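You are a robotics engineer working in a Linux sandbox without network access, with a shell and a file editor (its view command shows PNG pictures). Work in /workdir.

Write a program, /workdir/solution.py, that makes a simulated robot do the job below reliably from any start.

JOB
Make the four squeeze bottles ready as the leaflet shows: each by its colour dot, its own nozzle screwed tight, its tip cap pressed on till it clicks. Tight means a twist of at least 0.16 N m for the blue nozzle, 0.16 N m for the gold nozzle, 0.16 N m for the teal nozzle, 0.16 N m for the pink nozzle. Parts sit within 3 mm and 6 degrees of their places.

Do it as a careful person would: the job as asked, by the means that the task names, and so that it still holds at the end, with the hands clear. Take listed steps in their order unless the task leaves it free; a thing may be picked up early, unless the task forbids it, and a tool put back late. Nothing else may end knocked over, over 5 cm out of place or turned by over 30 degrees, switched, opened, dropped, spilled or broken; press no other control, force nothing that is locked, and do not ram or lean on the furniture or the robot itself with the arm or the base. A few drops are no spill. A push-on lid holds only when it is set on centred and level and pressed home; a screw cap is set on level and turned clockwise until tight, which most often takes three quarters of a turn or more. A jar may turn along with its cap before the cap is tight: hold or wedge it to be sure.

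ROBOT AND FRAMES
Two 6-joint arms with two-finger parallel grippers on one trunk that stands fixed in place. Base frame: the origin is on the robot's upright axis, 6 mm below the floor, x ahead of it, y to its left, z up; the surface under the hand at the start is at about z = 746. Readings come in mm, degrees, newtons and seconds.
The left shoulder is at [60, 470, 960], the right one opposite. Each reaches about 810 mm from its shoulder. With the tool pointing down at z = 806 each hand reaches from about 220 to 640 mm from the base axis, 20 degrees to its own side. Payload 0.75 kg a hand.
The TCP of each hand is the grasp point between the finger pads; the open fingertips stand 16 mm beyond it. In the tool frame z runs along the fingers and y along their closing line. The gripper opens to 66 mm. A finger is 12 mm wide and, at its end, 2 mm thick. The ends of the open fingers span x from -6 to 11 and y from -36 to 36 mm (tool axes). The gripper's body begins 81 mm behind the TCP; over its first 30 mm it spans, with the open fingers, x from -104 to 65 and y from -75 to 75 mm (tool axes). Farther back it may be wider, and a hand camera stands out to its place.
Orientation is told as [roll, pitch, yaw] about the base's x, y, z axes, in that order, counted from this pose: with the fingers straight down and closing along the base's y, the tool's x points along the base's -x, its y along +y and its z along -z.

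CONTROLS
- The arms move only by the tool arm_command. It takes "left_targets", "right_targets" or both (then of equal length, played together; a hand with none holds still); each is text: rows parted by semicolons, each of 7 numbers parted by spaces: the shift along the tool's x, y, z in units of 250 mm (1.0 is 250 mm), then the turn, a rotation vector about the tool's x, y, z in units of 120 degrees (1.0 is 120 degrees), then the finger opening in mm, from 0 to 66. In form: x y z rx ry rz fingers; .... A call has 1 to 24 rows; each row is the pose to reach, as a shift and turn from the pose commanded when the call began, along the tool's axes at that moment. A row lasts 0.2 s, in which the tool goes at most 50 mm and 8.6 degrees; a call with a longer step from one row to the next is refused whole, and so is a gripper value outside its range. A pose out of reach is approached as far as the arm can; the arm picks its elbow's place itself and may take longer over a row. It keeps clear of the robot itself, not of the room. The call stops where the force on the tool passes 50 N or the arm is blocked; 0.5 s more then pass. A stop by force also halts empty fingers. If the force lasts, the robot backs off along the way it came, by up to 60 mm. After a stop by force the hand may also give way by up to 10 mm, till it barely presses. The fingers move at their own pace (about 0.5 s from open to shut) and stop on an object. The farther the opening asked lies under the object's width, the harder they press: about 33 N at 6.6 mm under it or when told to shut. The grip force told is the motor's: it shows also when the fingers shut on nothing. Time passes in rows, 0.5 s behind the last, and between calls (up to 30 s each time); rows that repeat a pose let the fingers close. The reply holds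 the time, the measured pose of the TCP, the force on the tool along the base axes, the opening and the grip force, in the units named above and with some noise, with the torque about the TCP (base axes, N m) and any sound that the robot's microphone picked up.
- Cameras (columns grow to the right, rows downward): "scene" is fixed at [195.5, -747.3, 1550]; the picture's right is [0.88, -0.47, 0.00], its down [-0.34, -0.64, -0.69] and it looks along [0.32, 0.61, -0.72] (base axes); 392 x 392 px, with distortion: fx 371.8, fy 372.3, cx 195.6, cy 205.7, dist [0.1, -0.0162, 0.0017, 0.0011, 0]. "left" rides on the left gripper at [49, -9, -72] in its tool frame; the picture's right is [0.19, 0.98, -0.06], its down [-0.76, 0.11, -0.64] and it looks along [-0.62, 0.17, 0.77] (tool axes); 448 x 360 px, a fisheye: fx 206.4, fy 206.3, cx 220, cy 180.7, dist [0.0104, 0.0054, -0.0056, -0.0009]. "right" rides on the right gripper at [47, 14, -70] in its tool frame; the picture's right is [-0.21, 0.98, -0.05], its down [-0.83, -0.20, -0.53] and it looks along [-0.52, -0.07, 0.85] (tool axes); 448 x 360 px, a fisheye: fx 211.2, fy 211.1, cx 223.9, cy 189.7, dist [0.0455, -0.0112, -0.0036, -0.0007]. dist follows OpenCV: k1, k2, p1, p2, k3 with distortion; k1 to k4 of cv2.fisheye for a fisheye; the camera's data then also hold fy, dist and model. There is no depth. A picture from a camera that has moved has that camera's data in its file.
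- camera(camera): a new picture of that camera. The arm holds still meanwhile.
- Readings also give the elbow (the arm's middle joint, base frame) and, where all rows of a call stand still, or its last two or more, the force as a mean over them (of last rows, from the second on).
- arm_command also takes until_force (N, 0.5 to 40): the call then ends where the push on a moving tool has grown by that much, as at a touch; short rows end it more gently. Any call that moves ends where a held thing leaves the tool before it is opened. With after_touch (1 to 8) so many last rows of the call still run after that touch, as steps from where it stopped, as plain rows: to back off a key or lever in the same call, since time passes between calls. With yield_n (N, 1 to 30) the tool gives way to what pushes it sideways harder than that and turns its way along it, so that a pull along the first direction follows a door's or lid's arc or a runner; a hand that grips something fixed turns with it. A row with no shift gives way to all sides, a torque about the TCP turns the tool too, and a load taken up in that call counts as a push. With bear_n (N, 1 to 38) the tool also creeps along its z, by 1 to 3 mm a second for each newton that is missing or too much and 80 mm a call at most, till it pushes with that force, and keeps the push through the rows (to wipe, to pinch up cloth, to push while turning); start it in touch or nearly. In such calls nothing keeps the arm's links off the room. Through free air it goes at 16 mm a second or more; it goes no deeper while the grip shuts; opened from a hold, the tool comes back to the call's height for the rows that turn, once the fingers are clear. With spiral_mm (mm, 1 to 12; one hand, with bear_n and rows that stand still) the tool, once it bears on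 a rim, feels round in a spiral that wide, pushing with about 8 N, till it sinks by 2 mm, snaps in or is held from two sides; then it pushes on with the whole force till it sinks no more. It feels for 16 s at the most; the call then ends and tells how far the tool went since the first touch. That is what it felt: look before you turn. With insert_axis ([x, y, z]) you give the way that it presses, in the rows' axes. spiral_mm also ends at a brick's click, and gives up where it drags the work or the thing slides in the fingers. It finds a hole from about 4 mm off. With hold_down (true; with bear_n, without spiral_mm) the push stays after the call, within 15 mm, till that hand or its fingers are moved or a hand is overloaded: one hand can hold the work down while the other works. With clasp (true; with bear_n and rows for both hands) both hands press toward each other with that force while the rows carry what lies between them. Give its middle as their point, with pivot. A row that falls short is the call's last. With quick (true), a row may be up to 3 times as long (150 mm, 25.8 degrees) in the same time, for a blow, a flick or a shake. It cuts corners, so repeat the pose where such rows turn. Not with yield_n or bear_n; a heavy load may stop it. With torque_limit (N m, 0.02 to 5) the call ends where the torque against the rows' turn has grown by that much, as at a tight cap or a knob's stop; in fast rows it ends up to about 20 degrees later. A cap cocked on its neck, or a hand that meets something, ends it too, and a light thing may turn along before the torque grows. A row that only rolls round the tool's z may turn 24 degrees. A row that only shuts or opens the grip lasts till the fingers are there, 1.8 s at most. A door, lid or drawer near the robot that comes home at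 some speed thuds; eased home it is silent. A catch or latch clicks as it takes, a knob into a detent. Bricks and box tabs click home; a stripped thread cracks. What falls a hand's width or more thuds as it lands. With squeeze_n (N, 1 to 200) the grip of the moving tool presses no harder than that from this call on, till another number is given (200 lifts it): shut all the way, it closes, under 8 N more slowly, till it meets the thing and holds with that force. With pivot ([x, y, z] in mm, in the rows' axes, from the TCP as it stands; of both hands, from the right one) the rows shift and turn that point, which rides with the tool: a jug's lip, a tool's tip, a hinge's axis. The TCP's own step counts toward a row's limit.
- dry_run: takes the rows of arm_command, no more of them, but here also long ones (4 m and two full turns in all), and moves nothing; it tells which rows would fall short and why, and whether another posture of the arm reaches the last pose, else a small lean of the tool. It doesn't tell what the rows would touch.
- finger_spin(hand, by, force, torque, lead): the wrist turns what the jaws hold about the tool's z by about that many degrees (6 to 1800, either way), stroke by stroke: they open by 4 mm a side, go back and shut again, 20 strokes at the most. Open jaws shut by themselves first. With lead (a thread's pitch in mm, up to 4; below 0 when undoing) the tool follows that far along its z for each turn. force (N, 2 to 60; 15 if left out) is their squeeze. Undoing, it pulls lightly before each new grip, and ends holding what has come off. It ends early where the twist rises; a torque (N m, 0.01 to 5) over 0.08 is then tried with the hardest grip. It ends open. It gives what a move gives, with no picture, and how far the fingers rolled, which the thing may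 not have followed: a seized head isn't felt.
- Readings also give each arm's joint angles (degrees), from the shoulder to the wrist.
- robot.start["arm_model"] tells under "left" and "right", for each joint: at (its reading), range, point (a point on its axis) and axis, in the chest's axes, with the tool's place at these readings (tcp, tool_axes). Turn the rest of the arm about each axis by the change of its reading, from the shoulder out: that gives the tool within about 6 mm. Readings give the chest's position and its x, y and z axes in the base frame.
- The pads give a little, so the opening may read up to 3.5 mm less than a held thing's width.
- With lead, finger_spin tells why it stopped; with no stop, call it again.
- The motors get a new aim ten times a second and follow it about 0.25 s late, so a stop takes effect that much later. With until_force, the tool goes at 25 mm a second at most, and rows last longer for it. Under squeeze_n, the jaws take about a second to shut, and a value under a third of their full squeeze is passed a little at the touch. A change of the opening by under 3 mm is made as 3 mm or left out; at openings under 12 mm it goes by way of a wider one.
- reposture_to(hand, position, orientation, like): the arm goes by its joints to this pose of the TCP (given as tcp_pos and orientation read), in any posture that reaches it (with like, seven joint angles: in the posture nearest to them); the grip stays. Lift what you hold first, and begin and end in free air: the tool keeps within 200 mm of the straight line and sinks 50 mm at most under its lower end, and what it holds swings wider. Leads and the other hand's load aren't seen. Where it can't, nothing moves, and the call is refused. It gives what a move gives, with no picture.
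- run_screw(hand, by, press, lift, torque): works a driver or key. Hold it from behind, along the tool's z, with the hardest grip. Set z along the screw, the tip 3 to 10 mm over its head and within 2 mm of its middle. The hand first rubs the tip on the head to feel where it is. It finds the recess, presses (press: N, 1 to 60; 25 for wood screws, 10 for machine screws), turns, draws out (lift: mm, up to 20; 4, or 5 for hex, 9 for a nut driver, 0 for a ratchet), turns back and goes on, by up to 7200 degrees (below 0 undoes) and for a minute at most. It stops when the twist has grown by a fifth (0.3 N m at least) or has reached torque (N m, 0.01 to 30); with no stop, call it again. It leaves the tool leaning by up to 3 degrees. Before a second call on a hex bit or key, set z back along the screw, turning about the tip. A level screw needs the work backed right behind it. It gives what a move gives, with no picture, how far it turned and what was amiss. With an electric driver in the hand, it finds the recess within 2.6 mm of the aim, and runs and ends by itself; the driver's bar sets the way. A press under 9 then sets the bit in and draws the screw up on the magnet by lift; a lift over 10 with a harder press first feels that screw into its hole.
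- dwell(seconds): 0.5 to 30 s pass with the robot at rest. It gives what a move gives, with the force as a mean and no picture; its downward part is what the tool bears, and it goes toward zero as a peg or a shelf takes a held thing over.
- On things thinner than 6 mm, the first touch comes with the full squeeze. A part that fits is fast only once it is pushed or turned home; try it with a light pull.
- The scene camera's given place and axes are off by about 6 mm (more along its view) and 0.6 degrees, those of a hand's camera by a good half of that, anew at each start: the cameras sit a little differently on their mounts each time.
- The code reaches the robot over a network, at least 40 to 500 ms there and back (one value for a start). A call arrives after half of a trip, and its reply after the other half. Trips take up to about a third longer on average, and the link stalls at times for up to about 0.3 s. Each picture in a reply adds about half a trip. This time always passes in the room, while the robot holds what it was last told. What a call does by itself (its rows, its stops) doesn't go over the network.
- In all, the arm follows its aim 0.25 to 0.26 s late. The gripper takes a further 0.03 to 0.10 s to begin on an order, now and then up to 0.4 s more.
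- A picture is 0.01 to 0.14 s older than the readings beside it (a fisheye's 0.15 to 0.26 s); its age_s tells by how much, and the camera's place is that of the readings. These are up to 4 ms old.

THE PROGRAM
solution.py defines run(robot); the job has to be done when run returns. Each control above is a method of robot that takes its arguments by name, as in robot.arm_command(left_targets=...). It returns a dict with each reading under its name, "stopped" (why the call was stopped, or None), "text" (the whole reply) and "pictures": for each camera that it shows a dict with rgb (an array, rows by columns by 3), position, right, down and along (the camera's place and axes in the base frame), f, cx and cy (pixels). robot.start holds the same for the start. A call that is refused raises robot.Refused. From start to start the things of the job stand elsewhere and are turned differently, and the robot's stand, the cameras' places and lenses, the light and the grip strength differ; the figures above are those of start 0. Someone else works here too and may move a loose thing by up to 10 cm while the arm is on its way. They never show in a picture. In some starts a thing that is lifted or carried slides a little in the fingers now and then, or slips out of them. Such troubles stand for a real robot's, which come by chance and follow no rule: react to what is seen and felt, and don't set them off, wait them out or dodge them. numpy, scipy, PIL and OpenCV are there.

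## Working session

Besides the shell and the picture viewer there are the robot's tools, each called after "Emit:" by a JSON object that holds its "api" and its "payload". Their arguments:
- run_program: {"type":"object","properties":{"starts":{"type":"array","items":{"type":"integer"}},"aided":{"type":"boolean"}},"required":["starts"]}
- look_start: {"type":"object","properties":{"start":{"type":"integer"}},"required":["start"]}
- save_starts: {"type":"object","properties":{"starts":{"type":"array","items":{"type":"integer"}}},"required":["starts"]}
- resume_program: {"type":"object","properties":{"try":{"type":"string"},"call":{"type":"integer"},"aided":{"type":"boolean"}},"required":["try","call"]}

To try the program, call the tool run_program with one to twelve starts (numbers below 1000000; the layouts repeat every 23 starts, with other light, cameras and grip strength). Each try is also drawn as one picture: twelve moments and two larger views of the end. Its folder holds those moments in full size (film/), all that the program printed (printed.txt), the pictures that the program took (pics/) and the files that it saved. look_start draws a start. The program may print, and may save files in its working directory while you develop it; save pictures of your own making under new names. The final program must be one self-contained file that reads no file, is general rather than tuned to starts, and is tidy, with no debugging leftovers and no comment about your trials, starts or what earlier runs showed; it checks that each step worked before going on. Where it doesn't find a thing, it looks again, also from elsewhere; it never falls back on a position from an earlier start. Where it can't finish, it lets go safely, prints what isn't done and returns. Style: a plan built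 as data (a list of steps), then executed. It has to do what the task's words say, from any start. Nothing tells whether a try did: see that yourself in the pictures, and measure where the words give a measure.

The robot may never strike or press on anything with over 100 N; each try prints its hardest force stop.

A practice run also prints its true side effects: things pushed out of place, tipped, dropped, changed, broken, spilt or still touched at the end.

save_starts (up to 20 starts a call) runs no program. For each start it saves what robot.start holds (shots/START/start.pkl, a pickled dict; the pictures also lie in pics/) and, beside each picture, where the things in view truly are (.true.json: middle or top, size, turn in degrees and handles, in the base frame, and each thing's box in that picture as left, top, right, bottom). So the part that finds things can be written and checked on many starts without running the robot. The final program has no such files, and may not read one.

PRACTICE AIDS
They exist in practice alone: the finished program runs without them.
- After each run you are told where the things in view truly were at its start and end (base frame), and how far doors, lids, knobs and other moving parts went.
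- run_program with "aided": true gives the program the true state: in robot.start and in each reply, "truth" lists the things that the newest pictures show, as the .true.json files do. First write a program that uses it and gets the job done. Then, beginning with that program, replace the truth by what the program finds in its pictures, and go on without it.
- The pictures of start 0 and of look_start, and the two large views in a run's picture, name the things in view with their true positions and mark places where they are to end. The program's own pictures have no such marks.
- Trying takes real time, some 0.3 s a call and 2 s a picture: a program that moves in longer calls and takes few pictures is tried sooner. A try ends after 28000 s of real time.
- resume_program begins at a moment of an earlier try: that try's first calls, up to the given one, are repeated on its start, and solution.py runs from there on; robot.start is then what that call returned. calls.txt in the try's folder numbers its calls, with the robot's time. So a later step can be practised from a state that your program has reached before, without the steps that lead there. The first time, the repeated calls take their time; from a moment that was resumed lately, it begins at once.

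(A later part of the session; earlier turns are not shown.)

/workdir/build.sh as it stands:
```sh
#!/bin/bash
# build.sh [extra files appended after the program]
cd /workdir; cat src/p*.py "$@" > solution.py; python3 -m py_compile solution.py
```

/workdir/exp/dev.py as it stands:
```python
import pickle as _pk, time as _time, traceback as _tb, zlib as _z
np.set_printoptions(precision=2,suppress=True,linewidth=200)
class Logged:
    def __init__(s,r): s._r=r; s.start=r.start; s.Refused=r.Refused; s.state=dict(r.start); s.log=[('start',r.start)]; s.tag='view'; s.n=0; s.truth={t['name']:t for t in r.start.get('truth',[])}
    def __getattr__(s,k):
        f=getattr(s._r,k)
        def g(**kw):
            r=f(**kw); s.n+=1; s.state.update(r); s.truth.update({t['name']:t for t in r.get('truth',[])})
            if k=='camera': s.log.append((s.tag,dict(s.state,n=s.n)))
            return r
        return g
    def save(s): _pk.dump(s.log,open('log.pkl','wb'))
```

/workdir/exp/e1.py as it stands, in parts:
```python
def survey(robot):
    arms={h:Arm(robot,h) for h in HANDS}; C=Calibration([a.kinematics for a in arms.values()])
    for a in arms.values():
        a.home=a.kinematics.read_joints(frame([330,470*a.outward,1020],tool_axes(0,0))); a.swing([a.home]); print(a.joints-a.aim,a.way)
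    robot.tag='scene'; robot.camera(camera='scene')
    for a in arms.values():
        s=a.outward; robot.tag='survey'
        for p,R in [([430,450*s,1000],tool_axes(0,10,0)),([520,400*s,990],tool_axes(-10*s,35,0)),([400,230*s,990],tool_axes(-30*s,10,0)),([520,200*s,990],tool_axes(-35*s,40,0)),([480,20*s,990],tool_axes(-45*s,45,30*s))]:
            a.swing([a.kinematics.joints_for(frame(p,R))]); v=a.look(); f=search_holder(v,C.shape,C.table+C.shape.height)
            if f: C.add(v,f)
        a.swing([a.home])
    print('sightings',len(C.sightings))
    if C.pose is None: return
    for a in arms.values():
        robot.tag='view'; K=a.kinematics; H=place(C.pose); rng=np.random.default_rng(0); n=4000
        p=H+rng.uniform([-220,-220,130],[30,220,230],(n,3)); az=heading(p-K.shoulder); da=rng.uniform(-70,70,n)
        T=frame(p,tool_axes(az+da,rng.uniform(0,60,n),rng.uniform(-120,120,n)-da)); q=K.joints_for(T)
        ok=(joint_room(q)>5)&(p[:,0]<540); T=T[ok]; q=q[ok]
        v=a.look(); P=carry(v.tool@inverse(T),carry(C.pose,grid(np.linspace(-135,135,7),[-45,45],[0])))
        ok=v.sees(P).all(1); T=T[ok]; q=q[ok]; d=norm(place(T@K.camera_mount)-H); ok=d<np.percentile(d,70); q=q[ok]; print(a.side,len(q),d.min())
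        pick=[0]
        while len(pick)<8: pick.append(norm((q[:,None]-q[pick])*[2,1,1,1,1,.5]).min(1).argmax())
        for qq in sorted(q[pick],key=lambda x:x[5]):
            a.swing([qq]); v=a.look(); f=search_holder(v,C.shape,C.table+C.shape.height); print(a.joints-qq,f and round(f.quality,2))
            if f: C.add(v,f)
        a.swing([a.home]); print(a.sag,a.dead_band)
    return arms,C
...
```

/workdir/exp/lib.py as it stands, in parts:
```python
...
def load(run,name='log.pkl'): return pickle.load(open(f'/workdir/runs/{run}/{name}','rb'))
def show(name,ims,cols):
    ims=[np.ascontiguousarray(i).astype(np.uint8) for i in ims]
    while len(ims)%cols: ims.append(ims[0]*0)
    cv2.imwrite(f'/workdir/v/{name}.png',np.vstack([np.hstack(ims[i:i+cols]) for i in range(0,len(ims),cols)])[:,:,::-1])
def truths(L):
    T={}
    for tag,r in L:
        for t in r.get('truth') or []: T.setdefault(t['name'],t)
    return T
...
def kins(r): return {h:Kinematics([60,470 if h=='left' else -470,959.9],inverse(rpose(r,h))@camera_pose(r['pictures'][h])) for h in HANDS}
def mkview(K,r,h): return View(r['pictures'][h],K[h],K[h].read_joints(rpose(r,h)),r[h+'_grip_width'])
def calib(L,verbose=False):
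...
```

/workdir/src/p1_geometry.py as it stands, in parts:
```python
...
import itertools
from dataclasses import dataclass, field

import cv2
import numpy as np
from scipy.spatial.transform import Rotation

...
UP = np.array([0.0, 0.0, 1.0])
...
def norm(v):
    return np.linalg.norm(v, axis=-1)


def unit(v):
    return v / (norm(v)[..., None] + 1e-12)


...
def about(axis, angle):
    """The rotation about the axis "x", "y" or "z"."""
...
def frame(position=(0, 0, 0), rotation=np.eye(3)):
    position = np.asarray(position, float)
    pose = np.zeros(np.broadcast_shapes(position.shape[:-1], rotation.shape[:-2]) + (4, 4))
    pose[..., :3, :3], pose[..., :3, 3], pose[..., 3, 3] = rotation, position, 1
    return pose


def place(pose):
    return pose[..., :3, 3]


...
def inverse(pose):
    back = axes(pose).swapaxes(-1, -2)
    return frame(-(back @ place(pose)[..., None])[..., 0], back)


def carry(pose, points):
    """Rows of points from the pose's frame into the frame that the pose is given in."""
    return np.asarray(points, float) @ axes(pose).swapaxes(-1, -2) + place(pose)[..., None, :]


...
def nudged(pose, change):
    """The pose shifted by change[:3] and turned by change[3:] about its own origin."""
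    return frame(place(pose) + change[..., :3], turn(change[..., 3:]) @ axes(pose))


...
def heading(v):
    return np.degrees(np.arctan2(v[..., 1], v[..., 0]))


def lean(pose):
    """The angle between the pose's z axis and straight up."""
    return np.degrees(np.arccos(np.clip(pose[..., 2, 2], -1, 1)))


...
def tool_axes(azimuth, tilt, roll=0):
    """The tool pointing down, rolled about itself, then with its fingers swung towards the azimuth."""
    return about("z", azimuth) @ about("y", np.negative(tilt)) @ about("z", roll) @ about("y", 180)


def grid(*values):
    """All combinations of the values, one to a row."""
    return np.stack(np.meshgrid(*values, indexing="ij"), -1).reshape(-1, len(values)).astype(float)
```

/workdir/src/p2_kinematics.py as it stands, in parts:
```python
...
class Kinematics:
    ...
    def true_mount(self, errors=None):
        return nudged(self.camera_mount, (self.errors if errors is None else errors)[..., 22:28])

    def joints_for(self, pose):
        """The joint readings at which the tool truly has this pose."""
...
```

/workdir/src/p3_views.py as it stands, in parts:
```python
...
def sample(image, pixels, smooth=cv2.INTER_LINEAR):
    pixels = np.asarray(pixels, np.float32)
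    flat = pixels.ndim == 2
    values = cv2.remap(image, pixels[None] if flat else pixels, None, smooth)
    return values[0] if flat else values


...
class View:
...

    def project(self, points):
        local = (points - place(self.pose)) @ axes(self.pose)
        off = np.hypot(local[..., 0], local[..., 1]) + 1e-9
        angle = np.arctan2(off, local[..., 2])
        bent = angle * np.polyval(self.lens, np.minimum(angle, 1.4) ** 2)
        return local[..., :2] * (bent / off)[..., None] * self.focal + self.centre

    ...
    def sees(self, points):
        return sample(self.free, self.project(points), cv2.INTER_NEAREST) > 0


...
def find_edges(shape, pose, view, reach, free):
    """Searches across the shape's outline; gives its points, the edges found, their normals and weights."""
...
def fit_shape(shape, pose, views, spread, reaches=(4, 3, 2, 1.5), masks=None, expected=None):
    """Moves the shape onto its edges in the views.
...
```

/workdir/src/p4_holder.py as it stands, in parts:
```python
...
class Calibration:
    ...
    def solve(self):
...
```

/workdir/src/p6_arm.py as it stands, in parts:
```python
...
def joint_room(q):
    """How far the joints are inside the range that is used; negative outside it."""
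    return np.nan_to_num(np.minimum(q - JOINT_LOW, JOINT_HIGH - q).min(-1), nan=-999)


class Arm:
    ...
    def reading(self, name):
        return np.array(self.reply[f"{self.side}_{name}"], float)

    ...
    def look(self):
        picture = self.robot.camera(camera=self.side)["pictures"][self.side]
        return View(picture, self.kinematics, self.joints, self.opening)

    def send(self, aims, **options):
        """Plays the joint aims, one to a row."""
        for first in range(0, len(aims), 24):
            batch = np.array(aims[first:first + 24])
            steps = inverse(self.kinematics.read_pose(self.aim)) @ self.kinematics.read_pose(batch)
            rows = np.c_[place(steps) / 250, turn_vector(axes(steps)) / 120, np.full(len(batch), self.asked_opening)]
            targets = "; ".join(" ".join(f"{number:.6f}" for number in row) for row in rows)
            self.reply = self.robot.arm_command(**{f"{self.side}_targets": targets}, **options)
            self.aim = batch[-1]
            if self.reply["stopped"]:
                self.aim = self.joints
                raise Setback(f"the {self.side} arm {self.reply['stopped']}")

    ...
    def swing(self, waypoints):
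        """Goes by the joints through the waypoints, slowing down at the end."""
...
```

Emit:
{"api": "run_program", "payload": {"starts": [8], "aided": true}}

```text
start 8: the program crashed; ended at 45 s after 25 calls; force stops 0; side effects: none; picture: runs/009_start8/film.png
truly, at the start (base frame, mm): squeeze bottle holder middle [487.0, -2.0, 765.0], turned 78.0 degrees; blue squeeze bottle middle [601.0, 192.0, 803.0], turned -123.0 degrees; gold squeeze bottle middle [457.0, 384.0, 793.0], turned 133.0 degrees; teal squeeze bottle middle [730.0, 369.0, 803.0], turned 126.0 degrees; pink squeeze bottle middle [489.0, 273.0, 803.0], turned -107.0 degrees; blue nozzle middle [591.0, -301.0, 770.0], turned -65.0 degrees; gold nozzle middle [543.0, -214.0, 770.0], turned -65.0 degrees; teal nozzle middle [428.0, -234.0, 770.0], turned 176.0 degrees; pink nozzle middle [539.0, -415.0, 770.0], turned -52.0 degrees; blue tip cap middle [344.0, -211.0, 752.0], turned -93.0 degrees; gold tip cap middle [407.0, -275.0, 762.0], turned -127.0 degrees; teal tip cap middle [303.0, -152.0, 752.0], turned -32.0 degrees; pink tip cap middle [385.0, -329.0, 762.0], turned -15.0 degrees; nozzle board middle [490.0, -292.0, 751.0], turned -99.0 degrees
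truly, at the end (base frame, mm): squeeze bottle holder middle [487.0, -2.0, 765.0], turned 78.0 degrees; blue squeeze bottle middle [601.0, 192.0, 803.0], turned -123.0 degrees; gold squeeze bottle middle [457.0, 384.0, 793.0], turned 133.0 degrees; teal squeeze bottle middle [730.0, 369.0, 803.0], turned 126.0 degrees; pink squeeze bottle middle [489.0, 273.0, 803.0], turned -107.0 degrees; blue nozzle middle [591.0, -301.0, 770.0], turned -65.0 degrees; gold nozzle middle [543.0, -214.0, 770.0], turned -65.0 degrees; teal nozzle middle [428.0, -234.0, 770.0], turned 176.0 degrees; pink nozzle middle [539.0, -415.0, 770.0], turned -52.0 degrees; blue tip cap middle [344.0, -211.0, 752.0], turned -93.0 degrees; gold tip cap middle [407.0, -275.0, 762.0], turned -127.0 degrees; teal tip cap middle [303.0, -152.0, 752.0], turned -32.0 degrees; pink tip cap middle [385.0, -329.0, 762.0], turned -15.0 degrees; nozzle board middle [490.0, -292.0, 751.0], turned -99.0 degrees; bottle board middle [623.0, 301.0, 751.0], turned -115.0 degrees
[ 0.53  0.76 -0.04 -1.13  0.1   0.82] [ 1. -1.  1.  0. -1.  1.]
[-0.52  0.97 -0.26  0.92  0.19 -0.48] [-1. -1.  1.  0. -1. -1.]
sightings 0
Traceback (most recent call last):
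  File "solution.py", line 620, in run
    arms,C=survey(robot); off=place(C.pose)-robot.truth['squeeze bottle holder']['centre']-[0,0,19.5]; print('off',off)
    ^^^^^^
TypeError: cannot unpack non-iterable NoneType object
```

```bash
cd /workdir; cat > exp/t10.py <<'E'
from lib import *
L=load(sys.argv[1]); K=kins(L[0][1]); ims=[]
for tag,r in L:
    if tag==sys.argv[2]:
        v=mkview(K,r,list(r['pictures'])[0]); im=v.raw.copy(); im[cv2.morphologyEx(v.free,cv2.MORPH_GRADIENT,np.ones((2,2)))>0]=(0,255,0); ims.append(cv2.resize(im,None,fx=.7,fy=.7,interpolation=cv2.INTER_AREA))
show('a',ims,5)
E
python3 exp/t10.py 009_start8 survey
```

```text
(no output)
```

View /workdir/v/a.png

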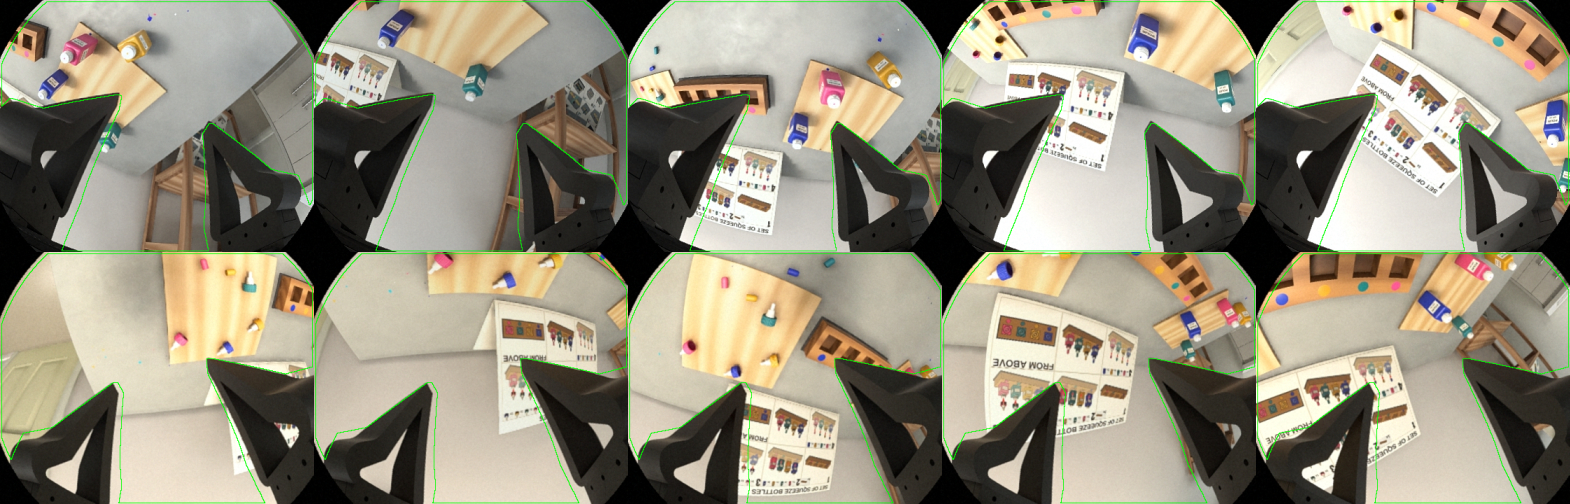

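```bash
cd /workdir; python3 - <<'E'
s=open('src/p6_arm.py').read()
s=s.replace('''    def send(self''','''    def anchor(self):
        """Aims the arm at where it is, so that its commanded pose is known."""
        self.aim = self.joints
        self.reply = self.robot.reposture_to(hand=self.side, position=self.reading("tcp_pos").tolist(),
                                             orientation=self.reading("orientation").tolist(),
                                             like=self.reading("joint angles").tolist())

    def facing(self, spot, distance, rotation):
        """The tool pose that has the spot in the open part of the camera's picture."""
        ahead = place(self.kinematics.true_mount()) + np.multiply.outer(distance, [-0.12, 0, 0.99])
        return frame(spot - (rotation @ ahead[..., None])[..., 0], rotation)

    def send(self''')
open('src/p6_arm.py','w').write(s)
s=open('exp/e1.py').read()
s=s.replace("a.swing([a.home]); print(a.joints-a.aim","a.anchor(); a.swing([a.home]); print(a.joints-a.aim")
i=s.index("        for p,R in [([430"); j=s.index("v=a.look(); f=search")
s=s[:i]+'''        for x,y in [(330,450),(620,430),(620,170),(540,0),(540,-130),(330,170)]:
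            spot=np.array([x,y*s,750.]); q=a.kinematics.joints_for(a.facing(spot,330,tool_axes(heading(spot-a.kinematics.shoulder),np.arange(0,60,3))))
            a.swing([q[np.argmax(joint_room(q)>10)]]); '''+s[j:]
open('exp/e1.py','w').write(s)
E
./build.sh exp/dev.py exp/e1.py
```

```text
(no output)
```

Emit:
{"api": "run_program", "payload": {"starts": [8], "aided": true}}

```text
start 8: the program ran to its end; ended at 360 s after 189 calls; force stops 0; side effects: none; picture: runs/010_start8/film.png
truly, at the start (base frame, mm): squeeze bottle holder middle [487.0, -2.0, 765.0], turned 78.0 degrees; blue squeeze bottle middle [601.0, 192.0, 803.0], turned -123.0 degrees; gold squeeze bottle middle [457.0, 384.0, 793.0], turned 133.0 degrees; teal squeeze bottle middle [730.0, 369.0, 803.0], turned 126.0 degrees; pink squeeze bottle middle [489.0, 273.0, 803.0], turned -107.0 degrees; blue nozzle middle [591.0, -301.0, 770.0], turned -65.0 degrees; gold nozzle middle [543.0, -214.0, 770.0], turned -65.0 degrees; teal nozzle middle [428.0, -234.0, 770.0], turned 176.0 degrees; pink nozzle middle [539.0, -415.0, 770.0], turned -52.0 degrees; blue tip cap middle [344.0, -211.0, 752.0], turned -93.0 degrees; gold tip cap middle [407.0, -275.0, 762.0], turned -127.0 degrees; teal tip cap middle [303.0, -152.0, 752.0], turned -32.0 degrees; pink tip cap middle [385.0, -329.0, 762.0], turned -15.0 degrees; nozzle board middle [490.0, -292.0, 751.0], turned -99.0 degrees
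truly, at the end (base frame, mm): squeeze bottle holder middle [487.0, -2.0, 765.0], turned 78.0 degrees; blue squeeze bottle middle [601.0, 192.0, 803.0], turned -123.0 degrees; gold squeeze bottle middle [457.0, 384.0, 793.0], turned 133.0 degrees; teal squeeze bottle middle [730.0, 369.0, 803.0], turned 126.0 degrees; pink squeeze bottle middle [489.0, 273.0, 803.0], turned -107.0 degrees; blue nozzle middle [591.0, -301.0, 770.0], turned -65.0 degrees; gold nozzle middle [543.0, -214.0, 770.0], turned -65.0 degrees; teal nozzle middle [428.0, -234.0, 770.0], turned 176.0 degrees; pink nozzle middle [539.0, -415.0, 770.0], turned -52.0 degrees; blue tip cap middle [344.0, -211.0, 752.0], turned -93.0 degrees; gold tip cap middle [407.0, -275.0, 762.0], turned -127.0 degrees; teal tip cap middle [303.0, -152.0, 752.0], turned -32.0 degrees; pink tip cap middle [385.0, -329.0, 762.0], turned -15.0 degrees; nozzle board middle [490.0, -292.0, 751.0], turned -99.0 degrees; bottle board middle [623.0, 301.0, 751.0], turned -115.0 degrees
[-0.2   1.29 -0.09 -0.1   0.2  -0.18] [ 1. -1.  1.  0. -1.  1.]
[ 0.01  1.53 -0.15  0.09  0.33  0.09] [-1. -1.  1.  0. -1. -1.]
sightings 2
left 311 217.5692311558516
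[-0.05 -0.16  0.56 -0.1  -0.2   0.03] 0.83
[-0.08  0.09 -0.26 -0.17 -0.1   0.21] 0.87
[ 0.07  0.12  0.22  0.38  0.03 -0.32] 0.92
[-0.15  0.07 -0.11 -0.06 -0.45 -0.06] 0.9
[ 0.04 -0.17 -0.03  0.33 -0.12  0.12] 0.91
[ 0.04  0.1  -0.01  0.45 -0.29 -0.23] 0.92
[-0.01  0.19  0.1  -0.01  0.23 -0.06] 0.95
[-0.15 -0.49  0.28 -1.59 -0.26  1.5 ] 0.88
[-0.09  0.75  0.46  0.02 -0.03  0.08] [0.17 0.82 0.41 0.22 0.15 0.14]
right 414 222.8234591884388
[-0.07  0.12  0.11  0.65 -0.14 -0.89] 0.83
[-0.19  0.08  0.08 -0.51 -0.18  0.37] 0.89
[-0.09  0.3   0.1  -0.31 -0.11  0.04] 0.93
[-0.34 -0.24  0.02  0.04 -0.12  0.08] 0.91
[-0.11 -0.08  0.13 -0.59  0.32  0.58] 0.91
[ 0.01  0.04  0.47 -0.31 -0.36 -0.62] 0.94
[ 0.01  0.13  0.21  0.25 -0.24  0.36] 0.88
[-0.02  0.02 -0.53  0.19  0.33 -0.14] 0.92
[ 0.19  0.96  0.38 -0.03  0.    0.18] [0.13 1.   0.38 0.29 0.2  0.25]
off [ 3.89 -0.33  1.3 ]
[-0.5 -0.8 -0.2] [ 0.9 -1.1 -1.3] [-0.2 -0.1 -0.9] [ 0.   0.5 -0.8] [ 0.3 -0.7 -1.4]
[0.7 0.4 1.6] [ 0.5  0.2 -0.2] [ 0.2  0.4 -0. ] [-0.3 -0.2  0. ] [-0.3  0.   0.1]
[0.5 0.2 0.7] [ 0.2 -0.1 -0.5] [-0.4 -0.5 -0.6] [0.2 0.  0.5] [-1.  0. -1.]
[ 0.9 -0.7  2. ] [ 0.2  1.1 -0.6] [-0.9 -0.8 -0.7] [-0.5  0.2 -1.1] [ 0.6 -0.6 -0.5]
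[1.4 1.1 2. ] [1.2 0.8 1.3] [-1.2 -0.6 -1. ] [-0.8 -1.4 -0.2] [ 0.4 -0.4  0.8]
[-0.4  0.5  0.3] [-0.1 -0.7 -0.6] [-0.4  0.1 -0.7] [-0.3 -0.2 -0.7] [-0.1 -0.8 -0.6]
[-0.  -0.5  0.5] [-0.   0.2  0.9] [ 0.7  1.1 -0.3] [ 0.7  0.9 -0.5] [-0.3 -0.3 -0.2]
[-0.7 -1.4  0.7] [-0.  -0.9  0.6] [-0.3 -0.2  0.6] [0.4 0.6 0.4] [0.4 0.6 0.4]
[0.3 1.4 0.2] [ 0.6 -0.  -0.2] [-0.3 -0.1 -0.4] [-0.2 -0.1 -0.4] [-0.3 -0.1 -0. ]
[1.5 0.  1.1] [ 1.  -0.3  0.3] [-0.4  0.7 -0.3] [-1.5 -0.5 -0.3] [-1.  -0.4 -0.1]
[-0.5  0.4 -0.6] [-0.3  0.1 -0.8] [-0.3 -0.2 -0.8] [-0.2  0.6 -1. ] [-0.   0.4 -0.8]
[0.6 0.4 2.2] [ 0.6 -0.5  2.1] [-0.  -0.3 -0.9] [ 0.1  0.2 -1.1] [-0.  -0.2 -1.2]
[-0.9 -0.4  2.7] [-0.1  0.3  0.6] [ 0.3 -0.5 -0.2] [-0.4  0.5  0. ] [-0.3  0.3 -0.1]
[0.2 0.2 1.1] [-0.2 -0.3  0.1] [ 0.2  0.4 -0.4] [ 0.1 -0.7 -0.5] [-0.5  0.2 -0.6]
[-0.  -0.5  2.3] [1.3 0.3 1.3] [-0.7 -0.5  0.5] [ 0.8 -1.6  0.5] [-1.8  0.3  0. ]
```

```bash
cd /workdir; cat > exp/t11.py <<'E'
from lib import *
L=load('010_start8'); K,C=calib(L); ims=[]
R=[r for tag,r in L if tag=='close']; off=np.array([3.9,-.3,1.3])
for i,r in enumerate(R):
    if i%5==4: continue
    h=list(r['pictures'])[0]; v=mkview(K,r,h); n=['teal nozzle','blue tip cap','gold squeeze bottle'][i//5]; t=[t for t in r['truth'] if t['name']==n][0]
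    u=v.project(np.array(t['centre'])+off).astype(int); w=[50,30,75][i//5]
    ims.append(cv2.resize(v.raw[u[1]-w:u[1]+w,u[0]-w:u[0]+w],(360,360),interpolation=cv2.INTER_CUBIC))
show('a',ims,4)
E
python3 exp/t11.py
```

```text
(no output)
```

View /workdir/v/a.png

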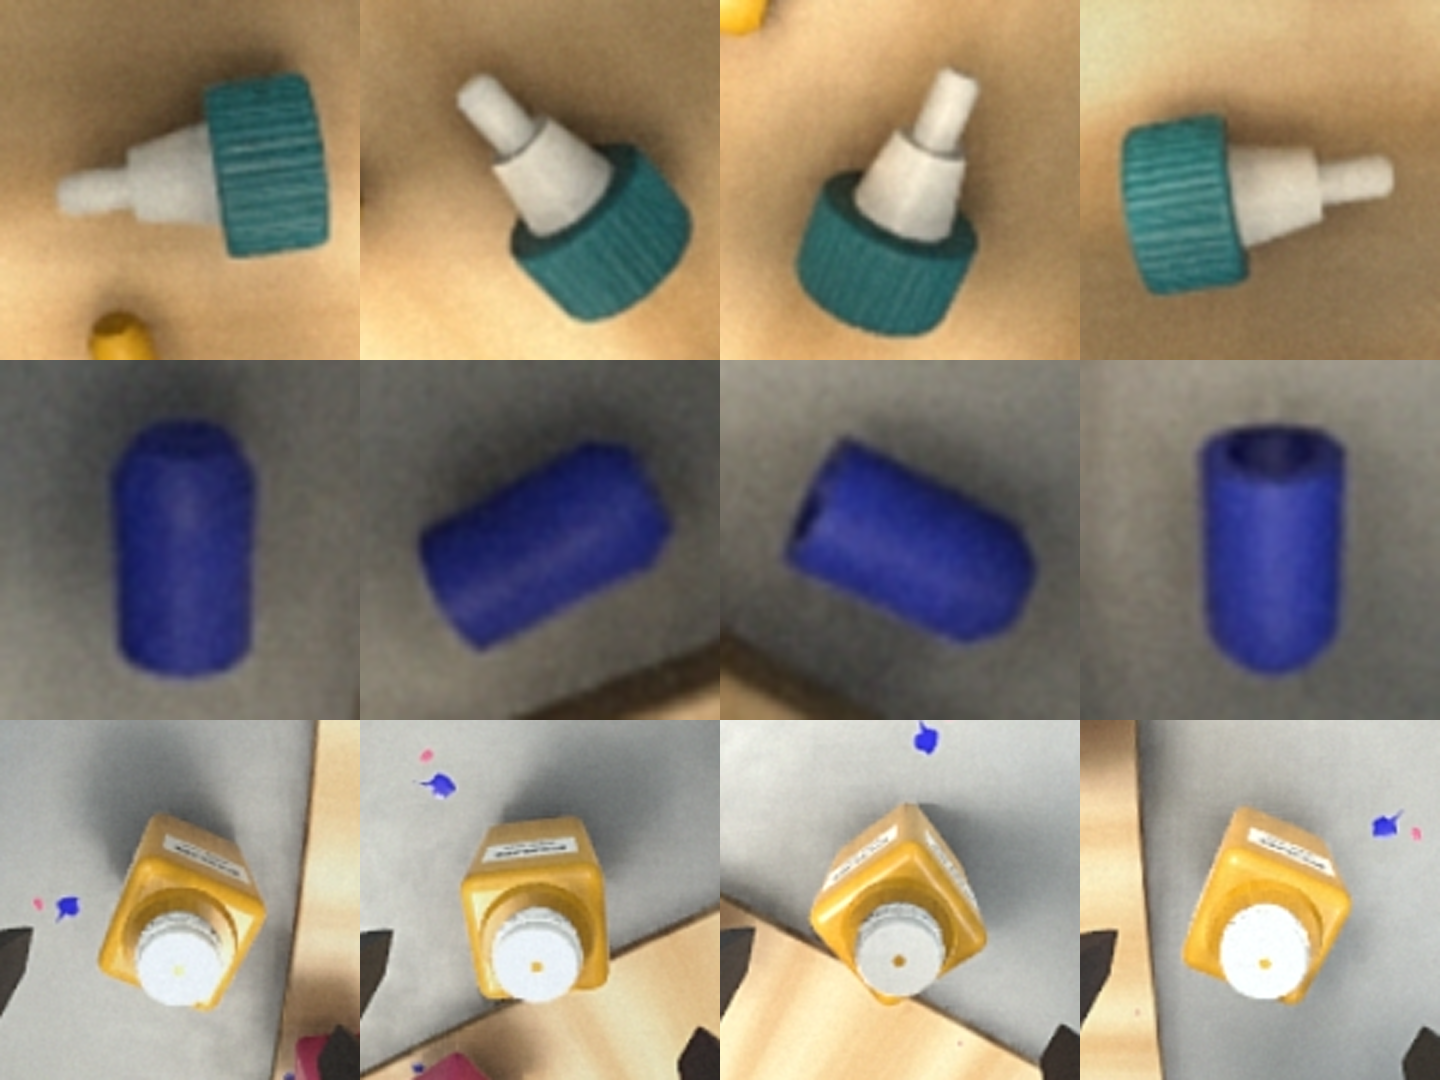

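```bash
cd /workdir; python3 - <<'E'
s=open('src/p1_geometry.py').read()
s=s.replace("from dataclasses import dataclass, field\n","from dataclasses import dataclass, field\nfrom functools import cached_property\n").replace("from scipy.spatial.transform","from scipy.spatial import ConvexHull\nfrom scipy.spatial.transform")
open('src/p1_geometry.py','w').write(s)
s=open('src/p3_views.py').read()
s=s.replace('''    def project(self''','''    @cached_property
    def tints(self):
        """For each colour, how strongly each pixel has it, whatever the light and the colour cast."""
        pixels = self.rgb[::4, ::4][self.free[::4, ::4] > 0]
        brightest = pixels.max(1)
        grey = pixels[(pixels.min(1) > 0.78 * brightest) & (brightest > 70) & (brightest < 245)]
        cast = np.median(grey / grey.mean(1, keepdims=True), 0) if len(grey) > 100 else 1
        r, g, b = cv2.split(self.rgb / np.float32(cast))
        top, low = np.maximum(np.maximum(r, g), b) + 12, np.minimum(np.minimum(r, g), b)
        tints = {"blue": (b - np.maximum(r, g)) / top,
                 "teal": (np.minimum(g, 1.15 * b) - r) / top,
                 "pink": np.minimum(r - g, 3 * (b - g)) / top,
                 "gold": np.minimum(np.minimum(r, g) - b, 4 * g - 1.7 * r) / (g + 12),
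                 "white": 0.5 * low / top + low / 300}
        return {name: np.maximum(tint, 0) for name, tint in tints.items()}

    def project(self''',1)
open('src/p3_views.py','w').write(s)
E
cat > src/p5_parts.py <<'E'
# ------------------------------------------------------------------------------------------------
# The loose parts. A part's z axis points up when it is fitted; its origin is the middle of its
# coloured body.
# ------------------------------------------------------------------------------------------------

class Piece:
    """A convex piece of one colour."""

    def __init__(self, corners, colour):
        self.corners, self.colour = corners, colour
        self.middle = corners.mean(0)
        self.faces = np.unique(ConvexHull(corners).equations.round(5), axis=0)

    def outline(self, eye):
        forward = unit(self.middle - eye)
        across = np.linalg.svd(forward[None])[2][1:]
        offsets = self.corners - eye
        flat = offsets @ across.T / np.maximum(offsets @ forward, 1)[:, None]
        loop = self.corners[cv2.convexHull(flat.astype(np.float32) * 100, returnPoints=False)[:, 0]]
        sides = np.roll(loop, -1, 0) - loop
        lengths = norm(sides @ across.T) + 1e-9
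        ends = np.cumsum(lengths)
        marks = np.linspace(0, ends[-1], int(np.clip(ends[-1] / 1.3, 16, 100)), endpoint=False)
        side = np.searchsorted(ends, marks, side="right")
        points = loop[side] + sides[side] * (1 - (ends[side] - marks) / lengths[side])[:, None]
        return points, unit(points - self.middle), unit(sides[side])

    def met_at(self, eye, points):
        """How far along the way from the eye to each point the piece is met; infinite if it is not."""
        speed = (points - eye) @ self.faces[:, :3].T + 1e-12
        times = -(self.faces[:, :3] @ eye + self.faces[:, 3]) / speed
        enters, leaves = np.where(speed < 0, times, 0).max(1), np.where(speed > 0, times, np.inf).min(1)
        return np.where(enters < leaves, enters, np.inf)


class Solid:
    """A shape made of convex pieces."""

    def __init__(self, pieces):
        self.pieces = pieces
        self.corners = np.vstack([piece.corners for piece in pieces])

    def outline(self, eye):
        outlines = []
        for index, piece in enumerate(self.pieces):
            points, outward, along = piece.outline(eye)
            shown = np.ones(len(points), bool)
            for other in self.pieces:
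                if other is not piece:
                    met = other.met_at(eye, points + 0.4 * outward)
                    shown &= met == np.inf if other.colour == piece.colour else met > 1
            outlines.append((points[shown], outward[shown], along[shown], np.full(shown.sum(), index)))
        return [np.concatenate(column) for column in zip(*outlines)]

    def edge_signal(self, view, lines, kinds):
        colours = sample(view.rgb, lines, cv2.INTER_CUBIC)
        tint = np.choose(kinds[:, None], [sample(view.tints[piece.colour], lines) for piece in self.pieces])
        return norm(colours[:, 5:-3] - colours[:, 3:-5]), np.clip((tint[:, :-8] - tint[:, 8:]) / 0.2, 0, 1)


def lathe(profile):
    """The corners of a round piece, from (radius, height) pairs."""
    spokes = about("z", np.arange(0, 360, 11.25))[..., 0]
    return np.vstack([radius * spokes + height * UP for radius, height in profile])


def rounded_box(half, radius):
    ball = unit(grid([0, 1], [0, 1], [0, 1])[1:])
    return np.vstack([signs * (np.array(half) - radius + radius * ball) for signs in grid([-1, 1], [-1, 1], [-1, 1])])


E
cat > exp/t12.py <<'E'
from lib import *
from scipy.optimize import minimize
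L=load('010_start8'); K,C=calib(L); S=C.shape.scale
R=[mkview(K,r,list(r['pictures'])[0]) for tag,r in L if tag=='close']; off=np.array([3.9,-.3,1.3]); T=truths(L)
A=[mkview(K,r,list(r['pictures'])[0]) for tag,r in L if tag in('view','survey') and 'left' in r['pictures']]
def nozzle(g): return Solid([Piece(S*lathe([(g[0],-g[1]),(g[0],g[1])]),'teal'),Piece(S*lathe([(g[2],g[1]),(g[3],g[4])]),'white'),Piece(S*lathe([(g[5],g[4]),(g[5],g[6]-1),(g[5]-.8,g[6])]),'white')])
def cap(g): return Solid([Piece(S*lathe([(g[0],-g[1]),(g[0],g[2]),(g[3],g[1])]),'blue')])
def bottle(g,c='gold'): return Solid([Piece(S*rounded_box([g[0],g[0],g[1]],g[2]),c),Piece(S*lathe([(g[3],g[1]),(g[4],g[5])]),c),Piece(S*lathe([(g[6],g[5]),(g[6],g[7])]),'white')])
def draw(v,sh,pose,w,size=300):
    u=v.project(place(pose)).astype(int); k=size/(2*w); im=cv2.resize(cv2.getRectSubPix(v.raw,(2*w,2*w),(u[0]-.5,u[1]-.5)),(size,size),interpolation=cv2.INTER_CUBIC)
    for p in v.project(carry(pose,sh.outline(carry(inverse(pose),[place(v.pose)])[0])[0])): cv2.circle(im,tuple(np.round((p-u+w+.5)*k-.5).astype(int)),1,(255,0,0),-1)
    return im
def refine(mk,g,items):
    g=np.array(g,float)
    for it in range(5):
        H=np.eye(len(g))*.5; b=np.zeros(len(g))
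        for item in items:
            m=(lambda g:mk(g,item[2])) if len(item)>2 else mk
            f=fit_shape(m(g),item[0],item[1],[5,5,5,15,15,15],(6,4,3,2,1.5) if it==0 else (3,2,1.5)); item[0]=f.pose
            Js=[];rs=[];ws=[]
            for v in item[1]:
                P,px,n,w=find_edges(m(g),f.pose,v,2.5,v.free)
                def miss(g,pose):
                    X,o,al,_=m(g).outline(carry(inverse(pose),[place(v.pose)])[0]); U=v.project(carry(pose,X)); t=unit(v.project(carry(pose,X+.1*al))-U); N=t[:,::-1]*[1,-1]
                    j=norm(px[:,None]-U).argmin(1); return np.sum((U[j]-px)*N[j],1)*np.sign(np.sum(N[j]*n,1))
                r=miss(g,f.pose); J=np.array([(miss(g+.1*e,f.pose)-r)/.1 for e in np.eye(len(g))]+[(miss(g,nudged(f.pose,.1*e))-r)/.1 for e in np.eye(6)]).T
                Js.append(J); rs.append(r); ws.append(w/(1+(r/1.)**2)*(np.abs(J).max(1)<5))
            J=np.vstack(Js); r=np.concatenate(rs); w=np.concatenate(ws); M=J.T*w@J+1e-3*np.eye(J.shape[1]); y=J.T*w@r; k=len(g)
            X=M[:k,k:]@np.linalg.inv(M[k:,k:]); H+=M[:k,:k]-X@M[k:,:k]; b+=y[:k]-X@y[k:]
        g-=np.linalg.solve(H,b)
    print(g,f.quality,place(f.pose)-off,lean(f.pose),C.table); return g
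ims=[]
c=np.array(T['teal nozzle']['centre'])+off
def best(sh,c,V,d): return max((fit_shape(sh,frame(c,about('z',a)@about('y',90))@frame([0,0,d]),V,[5,5,3,15,15,15],(8,6,4,2)) for a in range(0,360,30)),key=lambda f:f.hits).pose
g=[14.8,8,8.5,6,23,3.3,36]; it=[[best(nozzle(g),c,R[:5],-14),R[:5]]]; g=refine(nozzle,g,it); ims+=[draw(v,nozzle(g),it[0][0],65) for v in R[:4]]
g=[6.6,10.5,7,4.3]; it=[[best(cap(g),np.array(T['blue tip cap']['centre'])+off,R[5:10],0),R[5:10]]]; g=refine(cap,g,it); ims+=[draw(v,cap(g),it[0][0],30) for v in R[5:9]]
it=[]
for col in ('gold','pink','blue'):
    t=T[col+' squeeze bottle']; p=frame(np.array(t['centre'])+off-[0,0,11],about('z',t['yaw']))
    it.append([p,[v for v in R[10:]+A if v.sees(place(p)[None])[0] and norm(place(p)-place(v.pose))<300],col])
g=refine(bottle,[20,38,3,16,11,45,10.5,60],it); ims+=[draw(v,bottle(g),p,70) for p,V,_ in it[:2] for v in V[:2]]
show('a',ims,4)
E
time python3 exp/t12.py
```

```text
[14.86  8.17  9.12  6.21 22.55  3.49 35.07] 0.7442100593286891 [ 441.22 -233.52  770.02] 89.56828643869453 747.0949513106282
[ 6.45 10.43  7.34  4.53] 0.7781041022924636 [ 343.65 -210.35  752.42] 90.74347427588626 747.0949513106282
[19.79 40.2   4.87 16.   11.   45.42 11.21 56.09] 0.868688266792445 [599.53 191.51 794.4 ] 0.43199999236184083 747.0949513106282
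real	0m6.695s
user	0m6.539s
sys	0m0.289s
```

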